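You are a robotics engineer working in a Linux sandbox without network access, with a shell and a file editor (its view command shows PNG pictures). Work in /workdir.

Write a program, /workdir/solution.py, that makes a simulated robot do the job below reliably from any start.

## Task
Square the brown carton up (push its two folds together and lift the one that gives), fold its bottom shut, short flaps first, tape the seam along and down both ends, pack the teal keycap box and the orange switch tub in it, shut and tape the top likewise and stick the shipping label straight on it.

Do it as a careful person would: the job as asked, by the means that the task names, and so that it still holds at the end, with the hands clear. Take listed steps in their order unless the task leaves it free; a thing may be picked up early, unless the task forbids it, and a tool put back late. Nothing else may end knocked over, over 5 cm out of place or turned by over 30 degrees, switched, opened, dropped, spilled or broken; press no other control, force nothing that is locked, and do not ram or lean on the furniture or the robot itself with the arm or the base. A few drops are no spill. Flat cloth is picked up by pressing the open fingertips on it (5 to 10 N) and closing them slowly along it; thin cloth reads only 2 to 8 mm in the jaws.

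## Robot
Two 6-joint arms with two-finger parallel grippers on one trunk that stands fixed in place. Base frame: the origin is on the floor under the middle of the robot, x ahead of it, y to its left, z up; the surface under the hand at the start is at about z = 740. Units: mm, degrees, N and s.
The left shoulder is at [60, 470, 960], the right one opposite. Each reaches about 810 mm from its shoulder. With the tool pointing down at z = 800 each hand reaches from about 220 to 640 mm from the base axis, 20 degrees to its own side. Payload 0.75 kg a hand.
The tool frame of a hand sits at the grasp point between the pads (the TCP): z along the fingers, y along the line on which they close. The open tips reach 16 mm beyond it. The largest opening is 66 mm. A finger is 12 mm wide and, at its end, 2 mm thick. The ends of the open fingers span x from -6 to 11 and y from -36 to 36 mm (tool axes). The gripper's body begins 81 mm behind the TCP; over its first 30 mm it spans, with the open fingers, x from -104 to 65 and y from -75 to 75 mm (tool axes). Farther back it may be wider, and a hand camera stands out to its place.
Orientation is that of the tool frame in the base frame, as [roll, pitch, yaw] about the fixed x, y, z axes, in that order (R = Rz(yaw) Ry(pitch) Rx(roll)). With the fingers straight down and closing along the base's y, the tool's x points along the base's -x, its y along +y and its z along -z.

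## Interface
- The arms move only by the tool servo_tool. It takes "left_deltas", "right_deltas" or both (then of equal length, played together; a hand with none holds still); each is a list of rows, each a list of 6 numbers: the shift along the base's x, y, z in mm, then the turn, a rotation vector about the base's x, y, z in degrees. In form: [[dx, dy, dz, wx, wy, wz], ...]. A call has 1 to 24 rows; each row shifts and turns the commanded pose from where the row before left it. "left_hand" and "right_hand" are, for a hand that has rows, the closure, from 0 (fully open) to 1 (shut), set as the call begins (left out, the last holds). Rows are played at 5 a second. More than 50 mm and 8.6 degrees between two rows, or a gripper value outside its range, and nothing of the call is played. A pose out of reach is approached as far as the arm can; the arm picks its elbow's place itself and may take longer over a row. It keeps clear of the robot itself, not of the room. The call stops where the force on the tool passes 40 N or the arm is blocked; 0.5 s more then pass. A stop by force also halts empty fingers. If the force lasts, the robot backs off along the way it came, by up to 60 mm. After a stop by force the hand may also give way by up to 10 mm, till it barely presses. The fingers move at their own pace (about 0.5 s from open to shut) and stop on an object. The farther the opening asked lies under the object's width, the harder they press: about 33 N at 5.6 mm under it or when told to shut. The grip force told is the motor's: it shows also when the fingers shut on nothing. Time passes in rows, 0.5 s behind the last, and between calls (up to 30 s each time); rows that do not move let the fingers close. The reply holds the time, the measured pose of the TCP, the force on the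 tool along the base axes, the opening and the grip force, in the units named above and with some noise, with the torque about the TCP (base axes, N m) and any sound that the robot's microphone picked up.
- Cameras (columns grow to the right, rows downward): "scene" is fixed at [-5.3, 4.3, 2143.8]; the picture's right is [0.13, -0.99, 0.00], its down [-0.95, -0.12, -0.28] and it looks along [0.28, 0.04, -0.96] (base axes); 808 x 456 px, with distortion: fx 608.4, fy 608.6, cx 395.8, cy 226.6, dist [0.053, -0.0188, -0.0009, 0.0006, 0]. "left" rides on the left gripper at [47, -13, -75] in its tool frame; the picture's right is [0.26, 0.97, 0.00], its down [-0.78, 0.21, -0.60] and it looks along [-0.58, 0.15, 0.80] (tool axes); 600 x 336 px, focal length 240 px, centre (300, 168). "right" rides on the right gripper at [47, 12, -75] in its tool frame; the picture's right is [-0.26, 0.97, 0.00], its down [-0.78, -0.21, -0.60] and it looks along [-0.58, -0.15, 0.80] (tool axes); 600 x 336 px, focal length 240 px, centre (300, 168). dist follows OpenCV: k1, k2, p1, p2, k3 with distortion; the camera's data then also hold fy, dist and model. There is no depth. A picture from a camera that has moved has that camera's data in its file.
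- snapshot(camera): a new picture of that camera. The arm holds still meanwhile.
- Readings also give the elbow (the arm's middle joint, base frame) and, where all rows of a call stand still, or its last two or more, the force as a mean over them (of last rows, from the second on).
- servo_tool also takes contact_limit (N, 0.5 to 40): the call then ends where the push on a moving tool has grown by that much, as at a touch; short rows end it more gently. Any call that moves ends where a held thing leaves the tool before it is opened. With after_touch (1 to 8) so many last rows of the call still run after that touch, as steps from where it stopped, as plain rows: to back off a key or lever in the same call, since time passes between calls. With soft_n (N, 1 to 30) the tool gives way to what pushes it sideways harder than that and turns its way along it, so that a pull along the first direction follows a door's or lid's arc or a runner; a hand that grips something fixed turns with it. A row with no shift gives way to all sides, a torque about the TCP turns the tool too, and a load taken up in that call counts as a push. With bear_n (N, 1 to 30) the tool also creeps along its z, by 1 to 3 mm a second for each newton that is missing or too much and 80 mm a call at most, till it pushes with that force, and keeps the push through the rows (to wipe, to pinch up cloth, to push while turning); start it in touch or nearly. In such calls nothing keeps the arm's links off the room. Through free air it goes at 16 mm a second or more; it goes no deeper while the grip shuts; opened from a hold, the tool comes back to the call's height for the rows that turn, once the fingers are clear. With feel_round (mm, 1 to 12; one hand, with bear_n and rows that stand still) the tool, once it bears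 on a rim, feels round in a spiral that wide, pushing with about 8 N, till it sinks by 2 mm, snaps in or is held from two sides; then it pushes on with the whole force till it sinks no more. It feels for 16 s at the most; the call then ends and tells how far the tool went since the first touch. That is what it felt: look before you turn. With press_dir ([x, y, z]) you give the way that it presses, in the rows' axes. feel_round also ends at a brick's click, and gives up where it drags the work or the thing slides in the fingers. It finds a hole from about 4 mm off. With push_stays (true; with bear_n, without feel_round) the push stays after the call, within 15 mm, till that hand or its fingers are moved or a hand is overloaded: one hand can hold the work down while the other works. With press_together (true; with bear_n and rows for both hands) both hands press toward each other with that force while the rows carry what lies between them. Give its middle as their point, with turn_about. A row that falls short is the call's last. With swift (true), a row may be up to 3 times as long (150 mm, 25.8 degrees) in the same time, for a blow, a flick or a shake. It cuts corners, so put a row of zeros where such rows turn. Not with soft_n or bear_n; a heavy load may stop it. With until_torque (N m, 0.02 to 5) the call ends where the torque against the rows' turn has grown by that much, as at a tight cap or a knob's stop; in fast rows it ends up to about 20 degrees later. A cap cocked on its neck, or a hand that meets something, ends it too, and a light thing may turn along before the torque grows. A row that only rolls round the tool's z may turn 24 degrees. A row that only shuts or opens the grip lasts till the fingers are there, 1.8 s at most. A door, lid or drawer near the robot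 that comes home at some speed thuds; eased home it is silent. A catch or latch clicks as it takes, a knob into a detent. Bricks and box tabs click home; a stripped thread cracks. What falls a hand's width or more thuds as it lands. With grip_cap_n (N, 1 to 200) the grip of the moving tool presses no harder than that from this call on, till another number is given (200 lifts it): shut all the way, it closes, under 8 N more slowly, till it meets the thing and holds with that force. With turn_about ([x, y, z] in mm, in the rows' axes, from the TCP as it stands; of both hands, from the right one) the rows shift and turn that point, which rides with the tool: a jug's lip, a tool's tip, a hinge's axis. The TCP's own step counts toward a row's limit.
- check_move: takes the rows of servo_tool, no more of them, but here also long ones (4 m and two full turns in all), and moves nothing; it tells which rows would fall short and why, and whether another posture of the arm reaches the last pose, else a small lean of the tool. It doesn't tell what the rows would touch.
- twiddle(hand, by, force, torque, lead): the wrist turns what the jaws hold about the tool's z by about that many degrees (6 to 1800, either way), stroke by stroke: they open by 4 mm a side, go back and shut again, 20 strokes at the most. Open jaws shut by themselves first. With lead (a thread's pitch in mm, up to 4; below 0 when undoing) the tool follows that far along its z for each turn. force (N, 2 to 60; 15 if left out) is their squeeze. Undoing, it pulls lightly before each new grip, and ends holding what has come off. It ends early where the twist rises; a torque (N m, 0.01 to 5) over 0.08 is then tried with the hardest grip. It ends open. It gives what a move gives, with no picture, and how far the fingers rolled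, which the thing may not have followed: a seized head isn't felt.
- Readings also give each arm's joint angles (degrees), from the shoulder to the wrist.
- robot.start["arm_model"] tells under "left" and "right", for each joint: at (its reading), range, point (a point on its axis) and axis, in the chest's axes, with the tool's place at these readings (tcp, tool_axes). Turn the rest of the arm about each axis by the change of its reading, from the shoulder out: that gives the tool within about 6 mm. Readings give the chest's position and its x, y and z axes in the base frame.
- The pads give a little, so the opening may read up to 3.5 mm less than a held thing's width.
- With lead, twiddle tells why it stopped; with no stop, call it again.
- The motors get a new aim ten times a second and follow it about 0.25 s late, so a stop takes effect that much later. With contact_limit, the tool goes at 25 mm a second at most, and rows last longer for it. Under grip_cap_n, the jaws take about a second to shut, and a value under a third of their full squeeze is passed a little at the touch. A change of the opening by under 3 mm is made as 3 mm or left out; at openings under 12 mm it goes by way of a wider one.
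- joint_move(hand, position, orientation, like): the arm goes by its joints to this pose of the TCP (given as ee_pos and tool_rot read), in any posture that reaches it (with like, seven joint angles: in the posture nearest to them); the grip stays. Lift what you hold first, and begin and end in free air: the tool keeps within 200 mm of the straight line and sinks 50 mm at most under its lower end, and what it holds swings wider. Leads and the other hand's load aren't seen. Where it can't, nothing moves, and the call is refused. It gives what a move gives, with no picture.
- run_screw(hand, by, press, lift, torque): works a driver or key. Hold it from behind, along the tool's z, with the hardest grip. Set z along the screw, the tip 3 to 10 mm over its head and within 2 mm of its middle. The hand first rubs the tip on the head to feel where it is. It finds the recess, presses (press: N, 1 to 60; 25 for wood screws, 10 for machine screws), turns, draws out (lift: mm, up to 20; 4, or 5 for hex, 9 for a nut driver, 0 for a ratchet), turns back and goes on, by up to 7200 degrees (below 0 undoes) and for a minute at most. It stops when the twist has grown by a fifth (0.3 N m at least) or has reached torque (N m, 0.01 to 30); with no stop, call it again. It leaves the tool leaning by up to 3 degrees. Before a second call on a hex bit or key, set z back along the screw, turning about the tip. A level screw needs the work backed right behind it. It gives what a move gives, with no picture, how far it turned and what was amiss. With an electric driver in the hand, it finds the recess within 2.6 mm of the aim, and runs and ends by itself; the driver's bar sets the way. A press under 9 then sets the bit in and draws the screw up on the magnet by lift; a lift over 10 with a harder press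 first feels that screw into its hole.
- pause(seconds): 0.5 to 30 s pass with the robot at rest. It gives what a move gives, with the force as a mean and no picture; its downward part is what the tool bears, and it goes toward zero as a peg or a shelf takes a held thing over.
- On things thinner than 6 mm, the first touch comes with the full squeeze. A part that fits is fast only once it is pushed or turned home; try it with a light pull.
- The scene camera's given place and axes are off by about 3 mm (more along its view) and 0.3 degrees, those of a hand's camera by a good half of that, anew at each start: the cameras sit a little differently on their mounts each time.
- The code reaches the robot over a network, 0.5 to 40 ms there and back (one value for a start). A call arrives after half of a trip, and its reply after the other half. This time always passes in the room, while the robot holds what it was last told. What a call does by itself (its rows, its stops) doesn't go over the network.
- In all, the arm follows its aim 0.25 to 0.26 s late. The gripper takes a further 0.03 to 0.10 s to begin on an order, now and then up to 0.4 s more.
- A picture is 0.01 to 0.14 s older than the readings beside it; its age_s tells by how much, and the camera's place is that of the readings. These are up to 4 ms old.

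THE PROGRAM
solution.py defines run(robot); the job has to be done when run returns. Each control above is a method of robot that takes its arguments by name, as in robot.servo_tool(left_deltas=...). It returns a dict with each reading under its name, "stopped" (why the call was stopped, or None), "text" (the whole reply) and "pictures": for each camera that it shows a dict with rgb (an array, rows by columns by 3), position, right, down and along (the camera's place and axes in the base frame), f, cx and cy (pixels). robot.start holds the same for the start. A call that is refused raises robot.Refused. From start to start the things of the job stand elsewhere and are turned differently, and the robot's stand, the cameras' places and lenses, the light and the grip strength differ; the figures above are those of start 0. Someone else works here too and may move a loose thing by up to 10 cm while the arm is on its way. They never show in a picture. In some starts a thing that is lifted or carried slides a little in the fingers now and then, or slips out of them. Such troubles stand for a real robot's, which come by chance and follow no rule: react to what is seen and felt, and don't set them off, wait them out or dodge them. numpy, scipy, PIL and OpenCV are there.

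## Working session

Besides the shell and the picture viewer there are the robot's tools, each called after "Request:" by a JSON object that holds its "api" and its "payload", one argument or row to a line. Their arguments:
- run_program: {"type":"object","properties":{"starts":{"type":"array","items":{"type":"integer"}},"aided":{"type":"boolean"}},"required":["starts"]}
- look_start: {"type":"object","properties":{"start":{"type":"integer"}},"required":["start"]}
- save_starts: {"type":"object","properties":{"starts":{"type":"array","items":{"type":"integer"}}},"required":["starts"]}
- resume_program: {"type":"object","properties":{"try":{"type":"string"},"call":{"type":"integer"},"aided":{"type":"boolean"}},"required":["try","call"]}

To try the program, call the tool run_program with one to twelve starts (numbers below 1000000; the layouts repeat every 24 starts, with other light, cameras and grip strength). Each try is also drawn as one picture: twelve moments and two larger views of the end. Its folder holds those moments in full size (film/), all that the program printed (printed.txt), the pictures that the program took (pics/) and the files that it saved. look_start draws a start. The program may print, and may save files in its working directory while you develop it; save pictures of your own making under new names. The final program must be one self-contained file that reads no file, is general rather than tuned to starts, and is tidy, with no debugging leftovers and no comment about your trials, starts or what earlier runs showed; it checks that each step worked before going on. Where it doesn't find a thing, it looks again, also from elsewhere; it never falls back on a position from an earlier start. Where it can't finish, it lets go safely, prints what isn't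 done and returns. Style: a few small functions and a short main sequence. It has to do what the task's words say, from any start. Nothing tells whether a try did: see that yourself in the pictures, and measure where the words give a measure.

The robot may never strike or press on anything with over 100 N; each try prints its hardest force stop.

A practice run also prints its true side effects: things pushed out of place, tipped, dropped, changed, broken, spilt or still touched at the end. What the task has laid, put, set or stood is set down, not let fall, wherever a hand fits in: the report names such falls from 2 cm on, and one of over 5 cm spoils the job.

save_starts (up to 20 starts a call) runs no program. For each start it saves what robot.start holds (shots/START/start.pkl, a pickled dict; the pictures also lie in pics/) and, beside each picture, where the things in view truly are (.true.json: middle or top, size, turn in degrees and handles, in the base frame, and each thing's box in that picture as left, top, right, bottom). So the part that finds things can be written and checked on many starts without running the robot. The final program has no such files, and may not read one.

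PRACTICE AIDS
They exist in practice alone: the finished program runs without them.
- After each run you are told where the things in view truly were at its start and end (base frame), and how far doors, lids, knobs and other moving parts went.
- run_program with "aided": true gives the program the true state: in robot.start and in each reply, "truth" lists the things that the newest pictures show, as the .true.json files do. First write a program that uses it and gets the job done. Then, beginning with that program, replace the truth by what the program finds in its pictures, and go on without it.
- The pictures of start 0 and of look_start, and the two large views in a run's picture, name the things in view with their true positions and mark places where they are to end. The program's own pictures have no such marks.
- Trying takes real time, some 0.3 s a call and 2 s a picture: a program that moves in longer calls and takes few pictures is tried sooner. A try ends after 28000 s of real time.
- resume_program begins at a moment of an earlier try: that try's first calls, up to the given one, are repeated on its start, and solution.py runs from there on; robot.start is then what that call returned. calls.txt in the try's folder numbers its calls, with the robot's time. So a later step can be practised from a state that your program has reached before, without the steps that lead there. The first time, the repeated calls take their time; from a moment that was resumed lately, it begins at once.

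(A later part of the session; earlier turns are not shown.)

```bash
cd /workdir; cat s2/f_job.py
```

```text
# ---------------------------------------------------------------- helpers of the steps

def hand(point, along, closing, tip=TIP):
    return tip_at(vec(*point), aim(along, closing), tip)


def pushing(frame, T, *force):
    """A goal from a pose and a force that are both given in a frame."""
    return frame @ T, frame[:3, :3] @ vec(*force)


def together(goals):
    """Paths for some arms, from a list of their joint goals."""
    return {arm: [goal[arm] for goal in goals] for arm in goals[0]}


def poses_of(goals):
    return {arm: goal[0] for arm, goal in goals.items()}


def withdraw(rig):
    """Let go of whatever the hands pinch or press, and draw them back. What they carry is lifted."""
    for arm in rig.arms:
        back = UP if len(arm.held) else -arm.pose[:3, 2]
        ways = back, unit(UP + back), UP, unit(shoulder(arm.side) + 400 * UP - origin(arm.pose))
        away = [T for T in (shifted(arm.pose, way * 70) for way in ways) if room(arm.joints(T)) > 0]
        with contextlib.suppress(Failed):
            if arm.opening > 1.5 and not len(arm.held):
                rig.grip({arm: min(arm.opening + 20, OPEN)})
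            rig.move({arm: (away + [arm.target])[0]}, step=12)


def persist(rig, step, *arguments, tries=4, look=True):
    """Do a step; where it goes wrong, draw back, look at the carton and do it anew."""
    for attempt in range(1, tries + 1):
        try:
            put_gun_back(rig)
            if look and attempt > 1 and rig.carton and FLAT not in rig.places:
                observe(rig, skew=12)
            return step(rig, *arguments)
        except Failed as trouble:
            trouble_note(step, trouble)  # DEV
            withdraw(rig)
            if attempt == tries:
                raise
            print(f"{trouble}: trying again")


def drag(rig, paths):
    """Press on something with the shut fingertips and lead them along their paths."""
    travel(rig, {arm: raised(path[0], 70) for arm, path in paths.items()}, 0)
    rig.move({arm: raised(path[0], 14) for arm, path in paths.items()}, step=12)
    rig.move({arm: (path[0], -8 * UP) for arm, path in paths.items()}, step=7)
    rig.follow({arm: [(b, 3 * unit(origin(b) - origin(a) + 1e-6) - 8 * UP) for a, b in zip(path, path[1:])]
                for arm, path in paths.items()}, step=14, batch=12)
    rig.follow({arm: [(path[-1], -8 * UP), raised(path[-1], 15), raised(path[-1], 70)] for arm, path in paths.items()}, step=15)


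def reaching(rig, arm, choices, **details):
    """A need for site_scores: an arm has to reach one of some lists of poses, which are given in the site's frame."""
    return lambda sites: margins(rig, arm, sites[:, None, None] @ choices, **details)


def site_scores(sites, needs, cost):
    """For some frames, how well the worst need is met there. A need gives the margins of its choices at each frame."""
    score = 10 - cost
    for need in needs:
        hopeful = score > -50
        score[hopeful] = np.minimum(score[hopeful], need(sites[hopeful]).max(1) - cost[hopeful])
    site_note(sites, score, needs)  # DEV
    return score


def better_site(rig, scores_at, here, *ranges, tolerance=5):
    """The best of all sites in some ranges of x, y and yaw; None if the present place is about as good."""
    sites = np.r_[[here], level(*combinations(*ranges))]
    scores = scores_at(rig, sites)
    return sites[scores.argmax()] if scores[0] < scores.max() - tolerance else None


def remoteness(sites, x, y, yaw, per_degree):
    return norm(vec(origin(sites)[:, 0] - x, origin(sites)[:, 1] - y, per_degree * wrap(yaw_of(sites) - yaw))) / 25


def footprint_gaps(rig, frames, half_length, half_width, but=(), height=15):
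    """How far a rectangle keeps from everything but the table's top, at each of some frames."""
    outline = dashed(rectangle(-half_length, half_length, -half_width, half_width, height))[::2, 0]
    return distances(apply(frames, outline), surroundings(rig, but)[1:]).min(-1)


# ---------------------------------------------------------------- carrying the keycap box and the tub

HOVER = 125
WIDTHS = {KEYCAPS: 48, TUB: 51}
GRASPS = {KEYCAPS: [tip_at(vec(x, 0, 15), rot_z(turn) @ rot_y(180 + tilt))
                    for x in (-15, 0, 15) for turn in (0, 180) for tilt in (-20, -10, 0, 10, 20)],
          TUB: [pose((0, 0, 50), rot_z(turn) @ rot_y(180 + tilt)) for turn in range(0, 360, 30) for tilt in (-20, -10, 0, 10)]}
SHAPES = {KEYCAPS: [(x, 0, 16, 26) for x in (-45, -15, 15, 45)], TUB: [(0, 0, 20, 30), (0, 0, 42, 30)]}


def in_tool(grasp, spheres):
    return np.c_[apply(inverse(grasp), np.array(spheres)[:, :3]), np.array(spheres)[:, 3]]


def approach(rig, arm, name, plan):
    """Hover over a thing until it shows where the plan has it. plan makes a list of poses that begins with the grasp."""
    for _ in range(4):
        expected = rig.places[name]
        poses = plan(expected)
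        found = locate(rig, name, views_from(rig, {arm: raised(poses[0], HOVER)}))
        period = {KEYCAPS: 180, TUB: 1e-3}.get(name, 360)
        turn = wrap(yaw_of(found) - yaw_of(expected), period)
        rig.places[name] = found = pose(origin(found), rot_z(yaw_of(expected) + turn))
        if norm(origin(found) - origin(expected)) < 15 and abs(turn) < 10 and norm(origin(arm.pose) - origin(poses[0])) < 140:
            return [found @ inverse(expected) @ poses[0], *poses[1:]]
    raise Failed(f"the {name} does not stay in one place")


def check_grip(arm, name, width):
    if abs(arm.opening - width) > 6:
        arm.hold()
        raise Failed(f"the {name} is not in the fingers")


def hover_over_carton(rig, T):
    """Bring the right hand's load to a pose over the carton and see whether that is still there. Returns how it was moved."""
    start = rig.carton.frame
    for _ in range(3):
        moved = rig.carton.frame @ inverse(start)
        travel(rig, {rig.right: moved @ T})
        found = rig.carton.sought(views_of_carton(rig, [rig.left]))
        if not found or norm(difference(rig.carton.frame, found.frame)) < 8:
            return moved
        rig.carton = found
    raise Failed("the carton does not stay in one place")


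def set_down(rig, arm, name, put, entry, spare):
    rig.settle(arm)
    rig.follow({arm: [raised(put, 45), raised(put, 22)]}, step=15)
    rig.settle(arm)
    check_grip(arm, name, WIDTHS[name])
    rig.move({arm: put}, step=6)
    arm.hold()
    rig.grip({arm: min(WIDTHS[name] + spare, OPEN)})
    rig.follow({arm: [raised(put, 45), shifted(put, entry)]}, step=15)


def carry(rig, arm, name, goals, entry=60 * UP, spare=15):
    """Pick a thing up and set it down at the best of some poses, to which it comes from a given offset."""
    around, grasps = rig.carton.blocks() if rig.carton else [], np.array(GRASPS[name])
    puts = np.array(goals) @ grasps[:, None]
    scores = margins(rig, arm, np.stack([puts, raised(puts, 45), shifted(puts, entry)], 2), [around] * 3, WIDTHS[name] + spare, [name])

    def plan(place):
        picks = np.stack([raised(place @ grasps, up) for up in (0, HOVER)], 1)
        both = np.minimum(margins(rig, arm, picks, [around], OPEN, [name]), scores.max(1))
        best = pick_best(arm, both)
        return picks[best, 0], puts[best, scores[best].argmax()]

    pick, put = approach(rig, arm, name, plan)
    grasp = inverse(rig.places[name]) @ pick
    rig.move({arm: raised(pick, 45)})
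    rig.settle(arm)
    rig.move({arm: pick}, step=10)
    rig.grip({arm: 0})
    check_grip(arm, name, WIDTHS[name])
    arm.hold(in_tool(grasp, SHAPES[name]))
    place = rig.places.pop(name)
    try:
        rig.move({arm: raised(pick, 50)}, step=15)
        if rig.carton:
            put = hover_over_carton(rig, shifted(put, entry)) @ put
        else:
            travel(rig, {arm: shifted(put, entry)})
        set_down(rig, arm, name, put, entry, spare)
        place = put @ inverse(grasp)
    except Failed:
        if len(arm.held):
            withdraw(rig)
            travel(rig, {arm: raised(pick, 60)})
            set_down(rig, arm, name, pick, 60 * UP, spare)
        raise
    finally:
        rig.places[name] = place


def free_spots(rig, name, xs, ys, wish, arms):
    """Poses for a thing near a wished place, on the bare table or on the flat carton, within reach of some arms."""
    spots = level(*combinations(xs, ys, range(0, 180, 30)))
    half = vec(*THINGS[name].boxes[0][1][:2])
    things = [block(T, (-75, -65, -9), (100, 65, 9)) for T in rig.places.values()]
    clutter = rig.clutter[(distances(rig.clutter, things) > 0) & (rig.clutter[:, 1] < ys[-1] + 120)][::3]
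    bare = (np.abs(apply(inverse(spots), clutter)[..., :2]) - half).max(-1).min(-1)
    on_flat = (np.abs(apply(inverse(rig.places.get(FLAT, np.eye(4))), origin(spots))[:, :2]) < (175, 115) - half[0]).all(1)
    gap = np.where(on_flat, np.minimum(footprint_gaps(rig, spots, *half, [name, FLAT]), 55), footprint_gaps(rig, spots, *half, [name]))
    stretch = sum(np.maximum(norm((origin(spots) - shoulder(arm.side))[:, :2]) - 570, 0) for arm in arms)
    best = (np.minimum(np.minimum(bare, 25), gap - 45) - norm(origin(spots)[:, :2] - wish) / 8 - stretch).argmax()
    return [spots[best] @ pose((0, 0, 9 * on_flat[best]), rot_z(turn)) for turn in range(0, 360, 180 if name == KEYCAPS else 45)]


def set_aside(rig, name):
    """Move a thing to the right of where the carton is handled, by way of the left hand if need be."""
    picks = np.stack([raised(rig.places[name] @ np.array(GRASPS[name]), up) for up in (0, HOVER)], 1)
    if margins(rig, rig.right, picks, (), OPEN, [name]).max() < 3:
        spots = free_spots(rig, name, np.arange(rig.edge + 40, 520, 20), range(-140, 100, 20), (380, -20), rig.arms)
        carry(rig, rig.left, name, spots)
        park(rig, rig.left)
    wish = (rig.edge + 130, -330) if name == KEYCAPS else (rig.edge + 260, -330)
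    carry(rig, rig.right, name, free_spots(rig, name, np.arange(rig.edge + 40, 620, 20), range(-440, -230, 20), wish, [rig.right]))


# ---------------------------------------------------------------- squaring the carton up

PAD = vec(2.5, -33, 16)  # the end of one finger of the open hand
FRONT_WALL = pose((-75, 0, 0))  # the middle of the wall that stays on the table, in the flat carton's frame
CLAMP_SPINS = vec(0, 180, -30, 30, 150, 210)


def fold_poses(gap, heights=(3, 6), angle=0):
    """The left hand as a stop at one fold and a right finger at the other, which is lifted by an angle."""
    late, tilt, radius = max(0, angle - 30) / 60, 25 + angle / 4, gap + np.interp(angle, (9, 16, 45, 90), (149, 147, 145, 146))
    return (hand((-107 - gap, 0, heights[0]), (sin(tilt), 0, -cos(tilt)), (-1, 0, 0)),
            hand((105 + radius * cos(angle), 0, radius * sin(angle) + heights[1] * (1 - late)),
                 (-sin(20 - 13 * late), .55 * late, -cos(20 - 13 * late)), (-1, 0, 0), PAD))


def wedge_pose(angle):
    """The left hand as it bends a short bottom flap into the lying carton."""
    way = 5 + angle / 2.8
    return hand((-105 + 52 * sin(angle) - 7 * cos(angle), -45 - 52 * cos(angle) - 7 * sin(angle), 45),
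                (cos(way) * sin(60), sin(way) * sin(60), -cos(60)), (-1, 0, 0))


def clamp_pose(side, gap, spin, lying=False):
    """An open hand against a short wall, in a frame in the middle of the carton, which leans to the right as it lies."""
    tilt = 10 * (lying and side > 0)
    return hand((-side * (105 + gap), 0, 0), (side * cos(tilt), 0, -sin(tilt)), rot_x(spin) @ UP)


def standing_way(wall, skew=10):
    """Frames of the carton's middle from lying to standing."""
    lying = wall @ pose((90 * sin(skew), -10, 92))
    standing = shifted(lying, (10, 0, 39)) @ pose(axes=rot_x(-90))
    return [lying, *(raised(lying, 120) @ pose(axes=rot_x(-15 * k)) for k in range(7)), raised(standing, 15), raised(standing, -2)]


def clamp_choices(side, way):
    stations = (1, 45), (0, 45), (0, 0), (3, 0), (5, 0), (-1, 0), (-1, 40), (-3, 50)
    return np.array([[way[i] @ clamp_pose(side, gap, spin, i == 0) for i, gap in stations] for spin in CLAMP_SPINS])


def squaring_scores(rig, sites):
    def need(arm, choices, opening):
        return reaching(rig, arm, np.array(choices), opening=opening, but=[FLAT])

    needs = [need(rig.left, [FRONT_WALL @ [fold_poses(16, (12, 0))[0], wedge_pose(0), wedge_pose(115)]], 0),
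             need(rig.right, [FRONT_WALL @ [fold_poses(16, (0, 12))[1], fold_poses(0, angle=90)[1]]], OPEN)]
    needs += [need(arm, clamp_choices(arm.side, standing_way(FRONT_WALL)), OPEN) for arm in rig.arms]
    cramped = np.maximum(12 - np.minimum(footprint_gaps(rig, sites, 181, 120, [FLAT]), origin(sites)[:, 0] - rig.edge - 90), 0)
    return site_scores(sites, needs, cramped + remoteness(sites, 380, 110, -100, 7))


PRESS_POINTS = vec(*combinations((-160, -80, 15, 90, 160), (-95, 0, 95)), 9)  # on the flat carton


def press_pose(arm, points):
    """The shut hand on level things, leaning a little so that it reaches both near and far."""
    x, y, _ = np.moveaxis(points - shoulder(arm.side), -1, 0)
    lean = np.interp(np.hypot(x, y), (250, 600), (8, -12))
    return tip_at(points, rot_z(bearing(x, y)) @ rot_y(lean) @ rot_z(-bearing(x, y)) @ rot_y(180))


def press_pairs(rig, frames, spare=0):
    """For poses of the flat carton: with which pairs of points under the left and right hands it can be turned."""
    points = np.float32(apply(frames, PRESS_POINTS))
    left, right = ((np.abs(norm((points - shoulder(arm.side))[..., :2]) - 440) < 195 - spare) & (points[..., 0] > rig.edge + 8 + spare)
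                   for arm in rig.arms)
    return (left[..., :, None] & right[..., None, :] & (points[..., :, None, 1] - points[..., None, :, 1] > 120 + spare)
            & (norm(PRESS_POINTS[:, None] - PRESS_POINTS) > 230))


def sliding_way(rig, start, goal):
    """Poses through which the flat carton can slide to a goal without touching anything."""
    start, goal = (np.r_[origin(T)[:2], yaw_of(T)] for T in (start, goal))
    start[2] = goal[2] + wrap(start[2] - goal[2])
    states = vec(*np.meshgrid(goal[0] + 15 * np.arange(-6, 20), goal[1] + 15 * np.arange(-14, 26),
                              np.linspace(goal[2], start[2], int(abs(start[2] - goal[2]) / 9) + 2), indexing="ij"))
    frames, moves = level(*np.moveaxis(states, -1, 0)), list(itertools.product((-1, 0, 1), repeat=3))
    clear = np.minimum(footprint_gaps(rig, frames, 181, 120, [FLAT]), states[..., 0] - rig.edge - 50)
    pairs = np.packbits(press_pairs(rig, frames, 12).reshape(*clear.shape, -1), -1)
    tolls = [(1 + np.maximum(20 - clear, 0) ** 2 / 30) * (norm(move) or 1e6)
             + 500 * abs(move[2]) * ~(pairs & np.roll(pairs, np.negative(move), (0, 1, 2))).any(-1) for move in moves]
    rest = np.full(clear.shape, 1e9)
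    rest[6, 14, 0] = 0
    for _ in range(70):
        around = np.lib.stride_tricks.sliding_window_view(np.pad(rest, 1, constant_values=1e9), clear.shape)
        ahead = around.reshape(-1, *clear.shape) + tolls
        rest = np.minimum(rest, ahead.min(0))
< truncated lines 302-360 >
...old miss', miss, 'span', round(span(), 1))  # DEV
            if span() < 345:
                rig.move(both(14, heights + 2), step=8)
                raise Failed("the fingers slid over the folds")
            if np.abs(miss).max() > 2.2:
                heights = heights + miss
                break
        else:
            before = span()
            rig.move(both(0, heights, 21, 9), step=5, batch=1)
            rig.follow(together([both(0, heights, 17, 16), both(0, heights, 10, 28)]), step=10, batch=1)
            log('gain', round(before - span(), 1))  # DEV
            if 5 < before - span() < 25:
                rig.follow(together([both(0, heights, push, angle) for push, angle in ((5, 45), (3, 60), (2, 75), (2, 90))]), step=8)
                return wall
            rig.move(both(0, heights, 5), step=10)
        rig.move(both(14, heights + 2), step=6)
    raise Failed("no fold of the flat carton gives")


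def wedge_open(rig, wall):
    """While the right finger holds the walls up, bend a short flap in so that they stay so."""
    left, right = rig.arms
    rig.move({right: pushing(wall, fold_poses(-6, (0, 0), 90)[1], -2, 0, -24)}, step=6)
    rig.move({left: wall @ shifted(fold_poses(0, angle=90)[0], (-35, 0, 67))})
    rig.move({left: wall @ shifted(wedge_pose(0), (-30, 0, 40))}, by_joints=True)
    rig.move({left: wall @ shifted(wedge_pose(0), (-12, 0, 0))})
    rig.follow({left: [pushing(wall, wedge_pose(angle), *vec(cos(angle), sin(angle), 0) * min(3, angle / 10))
                       for angle in range(0, 116, 23)]}, step=10, batch=3)
    rig.follow({left: [wall @ T for T in (*map(wedge_pose, (85, 55, 20)), shifted(wedge_pose(0), (-30, 0, 40)))]}, step=15)
    rig.move({right: shifted(right.pose, wall[:3, :3] @ (10, 0, 20))}, step=8)
    rig.move({right: shifted(right.pose, wall[:3, :3] @ (40, 0, 50))})


def square_up(rig):
    rig.carton = None
    wall = push_folds(rig)
    wedge_open(rig, wall)
    rig.carton = LyingCarton(wall, UPSIDE_DOWN, 6, (50, 0, 0, 0))
    observe(rig, skew=15)
    del rig.places[FLAT]


def stand_up(rig):
    """Take the lying carton between both hands and stand it bottom up."""
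    carton = rig.carton
    if not isinstance(carton, LyingCarton):
        return
    lying, *_, standing = way = standing_way(raised(carton.frame, -carton.top), carton.skew)
    spins = {arm: CLAMP_SPINS[best_of(rig, arm, clamp_choices(arm.side, way), (), OPEN, cost=6 * np.abs(sin(CLAMP_SPINS)))]
             for arm in rig.arms}

    def both(frame, gap, push=0):
        return {arm: pushing(frame, clamp_pose(arm.side, gap, spins[arm], frame is lying), arm.side * push, 0, 0) for arm in rig.arms}

    travel(rig, poses_of(both(way[1], 45)), OPEN)
    rig.move(both(lying, 45))
    rig.follow(together([both(lying, 0), both(lying, 0, 9)]), step=8)
    rig.carton = Carton(standing @ pose((0, 0, -17), rot_x(90) @ rot_z(180)), UPSIDE_DOWN, carton.skew, carton.flaps)
    rig.follow(together([both(frame, 0, 9) for frame in way[1:-1]]), step=15, turn=6, batch=12)
    rig.follow(together([both(standing, 0, 9), both(raised(standing, 2), 6)]), step=5)
    rig.follow(together([both(raised(standing, 5), 40), both(way[-3], 50)]), step=15)
    try:
        observe(rig, skew=15)
    except Failed:
        rig.carton = carton
        raise


# ---------------------------------------------------------------- moving the standing carton

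def crampedness(rig, sites, half_length=109):
    return np.maximum(25 - np.minimum(footprint_gaps(rig, sites, half_length, 79), origin(sites)[:, 0] - rig.edge - 65), 0)


def swivel(rig, way):
    """Draw the open carton along a way by a long flap."""
    arm, carton = rig.left, rig.carton
    which = RIGHT if carton.flaps[LEFT] > 25 else LEFT
    flap = inverse(carton.frame) @ carton.flap(which, carton.flaps[which])
    pinches = [flap @ pose((0, 0, FLAP - 35), rot_x(tilt) @ aim(-UP, (spin, 0, 0))) for spin in (1, -1) for tilt in (-20, 0, 20)]
    choices = [[way[0] @ pinch @ pose((0, 0, -70)), *(way @ pinch), way[-1] @ pinch @ pose((0, 0, -70))] for pinch in pinches]
    above, *path, away = best_poses(rig, arm, choices, (), 40)
    travel(rig, {arm: above}, 40)
    rig.move({arm: path[0]}, step=15)
    rig.grip({arm: 0})
    rig.follow({arm: path[1:]}, step=12)
    rig.grip({arm: 30})
    rig.move({arm: away})


def slide_shut(rig, way):
    """Slide the carton along a way with a fingertip on each long flap."""
    paths = {}
    for arm in rig.arms:
        points = apply(way, (70 * arm.side, 42 * arm.side, 0))
        others = [[block(T @ pose(axes=rot_z(31)), (-400 * arm.side, -180, 0), (5 * arm.side, 180, 400))] for T in way[[0, -1]]]
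        axes = best_axes(rig, arm, lambda axes: [tip_at(points[i] + up * UP, axes) for up in (0, 70) for i in (0, -1)], others * 2, (12, 20, 28))
        paths[arm] = tip_at(points, axes)
    drag(rig, paths)


def bring(rig, move, scores_at, yaws):
    """Move the carton until it stands about as well as it can."""
    for attempt in range(5):
        carton = rig.carton
        site = better_site(rig, scores_at, raised(carton.frame, -carton.top), np.arange(max(rig.edge + 100, 320), 440, 12),
                           range(-40, 150, 15), yaws, tolerance=5 + 2 * attempt)
        if site is None:
            return
        move(rig, stepped(carton.frame, difference(carton.frame, raised(site, carton.top)) * np.linspace(0, 1, 6)[:, None]))
        rig.carton = Carton(site, carton.top, carton.skew, carton.flaps)
        observe(rig, skew=abs(carton.skew) + 5)
    raise Failed("the carton does not go where it is needed")


# ---------------------------------------------------------------- folding the flaps

LED = 49  # the angle to which the right long flap is led over the short ones


def sprung(angle):
    """The angle to which a flap springs back from an angle that it was creased to."""
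    return np.sign(angle) * np.clip(0.6 * abs(angle) - 7, 0, 70)


def push_along(rig, paths):
    """Lead hands along their paths a little at a time, and give up where they are held back."""
    for first in range(0, len(next(iter(paths.values()))), 2):
        rig.follow({arm: path[first:first + 2] for arm, path in paths.items()}, step=10)
        if max(norm(origin(arm.pose) - origin(arm.target)) for arm in paths) > 24:
            raise Failed("a flap is stuck")


class Stroke:
    """A plan for a fingertip that pushes a flap to an angle.

    holds are choices for the hand's pose about that fingertip, and force is the push on the flap, outward."""
    opening = 0

    def __init__(self, rig, arm, flap, end, holds, force, obstacles):
        self.arm, self.carton, self.flap, self.holds, self.force = arm, rig.carton, flap, holds, force
        self.begin, self.end = min(rig.carton.flaps[flap], 50), end
        choices = [self.spot(angle) for angle in np.linspace(self.begin, end, 4)] + [self.start(), self.release()[-1]]
        self.holds = holds[best_of(rig, arm, np.stack(choices, 1), [obstacles] * 5, self.opening)]

    def spot(self, angle, off=0, up=0):
        point = self.touch(angle) - (off * np.sign(self.force), 0, 0)
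        return shifted(self.holds, apply(self.carton.flap(self.flap, angle), point) + up * UP)

    def start(self):
        return self.spot(self.begin, 20, 50)

    def bend(self):
        return [(self.spot(angle), self.carton.flap(self.flap, angle)[:3, 0] * self.force * min(1, i / 2))
                for i, angle in enumerate(np.linspace(self.begin, self.end, 10))]

    def release(self):
        angles = np.linspace(self.end, sprung(self.end), 4)[1:]
        return [self.spot(angle, 6 if self.end > 100 else 20) for angle in angles] + [self.spot(angles[-1], 20, 50)]


class Tucking(Stroke):
    """Folds a short flap into the carton."""

    def __init__(self, rig, arm, flap):
        super().__init__(rig, arm, flap, 110, tip_at(0, leaning(10, 20, 28, 36)), -4, own_half(rig.carton, flap))

    def touch(self, angle):
        return vec(4 + max(0, 45 - angle) / 5, 0, 57)


class Wedging(Stroke):
    """Folds the far short flap in between the long walls, which keeps them square, with the inner finger of the open hand.

    The outer finger ends behind the wall, as a stop against the other hand's push."""
    opening = OPEN

    def __init__(self, rig):
        super().__init__(rig, rig.left, FAR, 110, straddles(rig.carton, FAR, (5, 12, 20), range(-20, 21, 5)), -4, own_half(rig.carton, FAR))

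    def touch(self, angle):
        return vec(2 + max(0, 30 - angle) / 4, 0, 57 / sin(max(angle, 90)))


class Spreading(Stroke):
    """Bends a long flap outward."""

    def __init__(self, rig, arm, flap):
        super().__init__(rig, arm, flap, -85, tip_at(0, leaning(10, 20, 28)), 4, own_half(rig.carton, flap))

    def touch(self, angle):
        return vec(-4, 0, 56)


class Shutting(Stroke):
    """Folds a long flap in with the inner finger of the open hand. The outer one ends beside the wall, as a stop."""
    opening = OPEN

    def __init__(self, rig, arm, end):
        flap = LEFT if arm is rig.left else RIGHT
        super().__init__(rig, arm, flap, end, straddles(rig.carton, flap, [20], range(-30, 31, 10)), -5, arm_blocks(rig.other(arm)))

    def touch(self, angle):
        return vec(3 + max(0, -angle) / 3, -30 * self.arm.side, 56)


def own_half(carton, flap):
    """What a hand at a flap has to keep clear of: the neighbouring walls and flaps, and the other hand's half of the carton."""
    return carton.blocks(range(1 - flap % 2, 8, 2)) + [block(carton.flap(flap, 0), (-400, -180, 0), ((-107, -68)[flap % 2], 180, 400))]


def straddles(carton, flap, tilts, leans):
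    """Poses of an open hand about its inner fingertip, with the outer one lower and beyond the hinge of a flap."""
    return np.array([tip_at(0, carton.flap(flap, 0)[:3, :3] @ rot_y(tilt) @ aim(-UP, (spin, 0, 0)) @ rot_y(lean), PAD * (1, spin, 1))
                     for spin in (1, -1) for tilt in tilts for lean in leans])


def push_flaps(rig, strokes, in_turn=False):
    """Push flaps, each with its hand, and let them spring back."""
    travel(rig, {stroke.arm: stroke.start() for stroke in strokes}, {stroke.arm: stroke.opening for stroke in strokes})
    rig.move({stroke.arm: stroke.spot(stroke.begin, 18) for stroke in strokes})
    for group in [[stroke] for stroke in strokes] if in_turn else [strokes]:
        push_along(rig, {stroke.arm: stroke.bend() for stroke in group})
    let_spring(rig, strokes)


def let_spring(rig, strokes):
    rig.wait()
    rig.follow({stroke.arm: stroke.release() for stroke in strokes}, step=14)
    for stroke in strokes:
        rig.carton.flaps[stroke.flap] = sprung(stroke.end)


def pinch_pose(carton, angle, spin, back=0, inward=0):
    """The right hand round the near end of the right long flap."""
    return carton.flap(RIGHT, angle) @ hand((-inward, -56 - back * sin(50), 10 + back * cos(50)), (0, sin(50), -cos(50)), (spin, 0, 0))


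def pinch_choices(carton):
    return np.array([[pinch_pose(carton, angle, spin, back) for angle, back in ((-10, 0), (LED, 0), (LED, 100))] for spin in (1, -1)])


def lead_long_flap(rig, spin):
    """The short flaps stand up enough to block the long ones: hold them down and lead the right long flap over them."""
    (left, right), carton = rig.arms, rig.carton
    first = np.clip(carton.flaps[RIGHT], -15, 20)

    def on_short(axes, angle, off=4, up=0):
        return tip_at(apply(carton.flap(FAR, angle), (off, 8, 50)) + (up - 2) * UP, axes)

    leaned = Carton(carton.frame, carton.top, carton.skew, (90, carton.flaps[LEFT], 90, LED))
    axes = best_axes(rig, left, lambda axes: [on_short(axes, 95), on_short(axes, 50, 15, 50)],
                     [leaned.blocks((1, 5, 7)) + hand_blocks(pinch_pose(carton, LED, spin))], (10, 20, 28))
    above = pinch_pose(carton, first, spin, inward=5)
    travel(rig, {left: on_short(axes, 50, 15, 50), right: raised(above, 90)}, {left: 0, right: 56})
    rig.settle(right)
    push_along(rig, {left: [on_short(axes, 50, 15), on_short(axes, 75), (on_short(axes, 97), -1.5 * UP)],
                     right: [raised(above, 45), raised(above, 18), pinch_pose(carton, first, spin)]})
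    rig.move({right: pinch_pose(carton, 22, spin)})
    rig.grip({right: 0})
    if right.opening < 1.5:
        raise Failed("the long flap is not between the fingers")
    rig.follow({right: [pinch_pose(carton, angle, spin) for angle in (31, 40, LED)]}, step=10, turn=4, batch=3)
    rig.move({left: on_short(axes, 90, up=100)})
    carton.flaps[[FAR, NEAR, RIGHT]] = 88, 88, LED


def press_flat(rig, arm):
    """Press the long flap on a hand's side flat and keep it so. Returns the stroke."""
    stroke = Shutting(rig, arm, 97)
    travel(rig, {arm: stroke.start()}, OPEN)
    rig.move({arm: stroke.spot(stroke.begin, 18)})
    push_along(rig, {arm: stroke.bend()})
    rig.carton.flaps[stroke.flap] = 90
    return stroke


def crease_long_flaps(rig):
    """Press the long flaps flat in turn, while the other hand holds the short flaps down and the carton in place."""
    (left, right), carton = rig.arms, rig.carton
    if carton.flaps[[LEFT, RIGHT]].max() > 33:
        strokes = [press_flat(rig, arm) for arm in rig.arms[::1 if carton.flaps[LEFT] > carton.flaps[RIGHT] else -1]]
    else:
        spin = (1, -1)[best_of(rig, right, pinch_choices(carton))]
        lead_long_flap(rig, spin)
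        strokes = [press_flat(rig, left)]
        rig.move({right: pinch_pose(carton, LED - 8, spin, inward=-9)}, step=3, grips={right: 38})
        rig.move({right: pinch_pose(carton, LED - 8, spin, 100, -9)}, step=12)
        carton.flaps[RIGHT] = sprung(LED)
        strokes.append(press_flat(rig, right))
    let_spring(rig, strokes)
    carton.flaps[[FAR, NEAR]] = 88


def tuck_short_flaps(rig):
    for _ in range(4):
        angles = rig.carton.flaps
        if angles[[FAR, NEAR]].min() > 52 and abs(rig.carton.skew) < 9:
            return
        slack = rig.carton.top == UPSIDE_DOWN
        push_flaps(rig, [Wedging(rig) if slack else Tucking(rig, rig.left, FAR), Tucking(rig, rig.right, NEAR)], in_turn=slack)
        observe(rig, skew=15)
    raise Failed("the short flaps do not stay folded")


def fold_long_flaps(rig):
    """Crease both long flaps so that they lean far over the short ones."""
    for _ in range(6):
        angles = rig.carton.flaps[[LEFT, RIGHT]]
        if angles.min() > 35:
            return
        bring_to_folding(rig)
        if angles.min() < -18:
            push_flaps(rig, [Shutting(rig, arm, 8) for arm in rig.arms])
        else:
            crease_long_flaps(rig)
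        observe(rig)
    raise Failed("the long flaps do not fold over the short ones")


def folding_scores(rig, sites):
    needs = [reaching(rig, rig.right, raised(pinch_choices(Carton(np.eye(4), rig.carton.top)), -TABLE))]
    return site_scores(sites, needs, crampedness(rig, sites) + remoteness(sites, 380, 45, 26, 12))


def bring_to_folding(rig):
    bring(rig, swivel, folding_scores, range(18, 35, 4))
```

```bash
cd /workdir; sed -n 300,362p s2/f_job.py; tail -n 30 s2/f_job.py | tail -n 22; cat s2/h_main.py
```

```text
        ahead = around.reshape(-1, *clear.shape) + tolls
        rest = np.minimum(rest, ahead.min(0))
    cells = [np.unravel_index(norm((states - start) * (1, 1, 100)).argmin(), clear.shape)]
    while rest[cells[-1]] and len(cells) < 70:
        cells.append(tuple(np.add(cells[-1], moves[ahead[(slice(None), *cells[-1])].argmin()])))
    log('slide clearance', min(clear[cell] for cell in cells).round(), len(cells), round(rest[cells[0]]), *[np.int32(states[cell]) for cell in cells[::5]])  # DEV
    return level(*np.array([start] + [states[cell] for cell in cells[1:] or cells]).T)


def slide_flat(rig, way):
    """Slide the flat carton along the first stretch of a way: with two fingertips, or straight with one."""
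    lengths = np.cumprod(press_pairs(rig, way), 0).sum(0)
    apart = norm(PRESS_POINTS[:, None] - PRESS_POINTS)
    pair = np.unravel_index((lengths * (apart + 200)).argmax(), lengths.shape)
    straight = np.sum(np.abs(yaw_of(way) - yaw_of(way[0])) < 0.01)
    if max(lengths[pair], straight) < 2:
        raise Failed("the flat carton cannot be turned where it lies")
    if lengths[pair] >= straight:
        points = {arm: apply(way[:lengths[pair]], PRESS_POINTS[i]) for arm, i in zip(rig.arms, pair)}
    else:
        points = {rig.left: apply(way[:straight], (15, 0, 9))}
    drag(rig, {arm: press_pose(arm, along) for arm, along in points.items()})
    rig.places[FLAT] = way[len(points[rig.left]) - 1]


def place_flat(rig):
    """Bring the flat carton to where both hands can square it up."""
    for _ in range(8):
        park(rig, rig.right)
        place = locate(rig, FLAT, views_from(rig, {rig.left: vantage(rig, rig.left, origin(rig.places[FLAT]), 400, (10, 25))}))
        site = better_site(rig, squaring_scores, place, np.arange(rig.edge + 105, 470, 15), range(40, 260, 15), (-92, -100, -108, -116))
        if site is None:
            return place
        slide_flat(rig, sliding_way(rig, place, site))
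    raise Failed("the flat carton does not slide to a free place")


def push_folds(rig):
    """Push the two folds together and lift the one that gives until the walls stand. Returns the lower wall's frame."""
    wall = place_flat(rig) @ FRONT_WALL

    def both(gap, heights, push=0, angle=0, down=0):
        return {arm: pushing(wall, T, arm.side * push, 0, -down) for arm, T in zip(rig.arms, fold_poses(gap, heights, angle))}

    def tips():
        return np.array([apply(rig.left.pose, TIP), apply(rig.right.pose, PAD)])

    def span():
        return norm(np.subtract(*tips()))

    travel(rig, poses_of(both(16, (70, 70))), {rig.left: 0, rig.right: OPEN})
    rig.move(both(16, (10, 10)))
    rig.move(both(16, (-6, -6), down=3), step=5)
    wanted = tips()[:, 2] + (3.5, 6)
    heights = wanted - TABLE
    for _ in range(8):
        rig.move(both(14, heights + 10))
        for goals in (both(6, heights), both(0, heights, 3), both(0, heights, 21)):
            rig.move(goals, step=4)
            miss = wanted - tips()[:, 2]
            log('fold miss', miss, 'span', round(span(), 1))  # DEV
            if span() < 345:
                rig.move(both(14, heights + 2), step=8)
def fold_long_flaps(rig):
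    """Crease both long flaps so that they lean far over the short ones."""
    for _ in range(6):
        angles = rig.carton.flaps[[LEFT, RIGHT]]
        if angles.min() > 35:
            return
        bring_to_folding(rig)
        if angles.min() < -18:
            push_flaps(rig, [Shutting(rig, arm, 8) for arm in rig.arms])
        else:
            crease_long_flaps(rig)
        observe(rig)
    raise Failed("the long flaps do not fold over the short ones")


def folding_scores(rig, sites):
    needs = [reaching(rig, rig.right, raised(pinch_choices(Carton(np.eye(4), rig.carton.top)), -TABLE))]
    return site_scores(sites, needs, crampedness(rig, sites) + remoteness(sites, 380, 45, 26, 12))


def bring_to_folding(rig):
    bring(rig, swivel, folding_scores, range(18, 35, 4))


# ---------------------------------------------------------------- the job

def clear_table(rig):
    for name in sorted((KEYCAPS, TUB), key=lambda name: origin(rig.places[name])[1]):
        persist(rig, set_aside, name)
    park(rig, rig.right)


def fold_flaps(rig):
    tuck_short_flaps(rig)
    fold_long_flaps(rig)


def fill(rig):
    bring_to_folding(rig)
    spread_long_flaps(rig)
    for name in (KEYCAPS, TUB):
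        if name in rig.places:
            pack(rig, name)


STEPS = [(survey, "finding the things"), (clear_table, "making room"), (square_up, "squaring the carton up"),
         (stand_up, "standing it on end"), (fold_flaps, "folding its bottom shut"), (tape_seam, "taping its bottom"),
         (turn_over, "turning it upright"), (fill, "packing it"), (fold_flaps, "folding its top shut"),
         (tape_seam, "taping its top"), (stick_label, "sticking the label on")]


def run(robot):
    rig = Rig(robot)
    for number, (step, _) in enumerate(STEPS):
        try:
            persist(rig, step)
        except Failed as trouble:
            print(f"Stopped because {trouble}. Not done: {', '.join(name for _, name in STEPS[number:])}.")
            break
    with contextlib.suppress(Failed):
        persist(rig, park, look=False)
```

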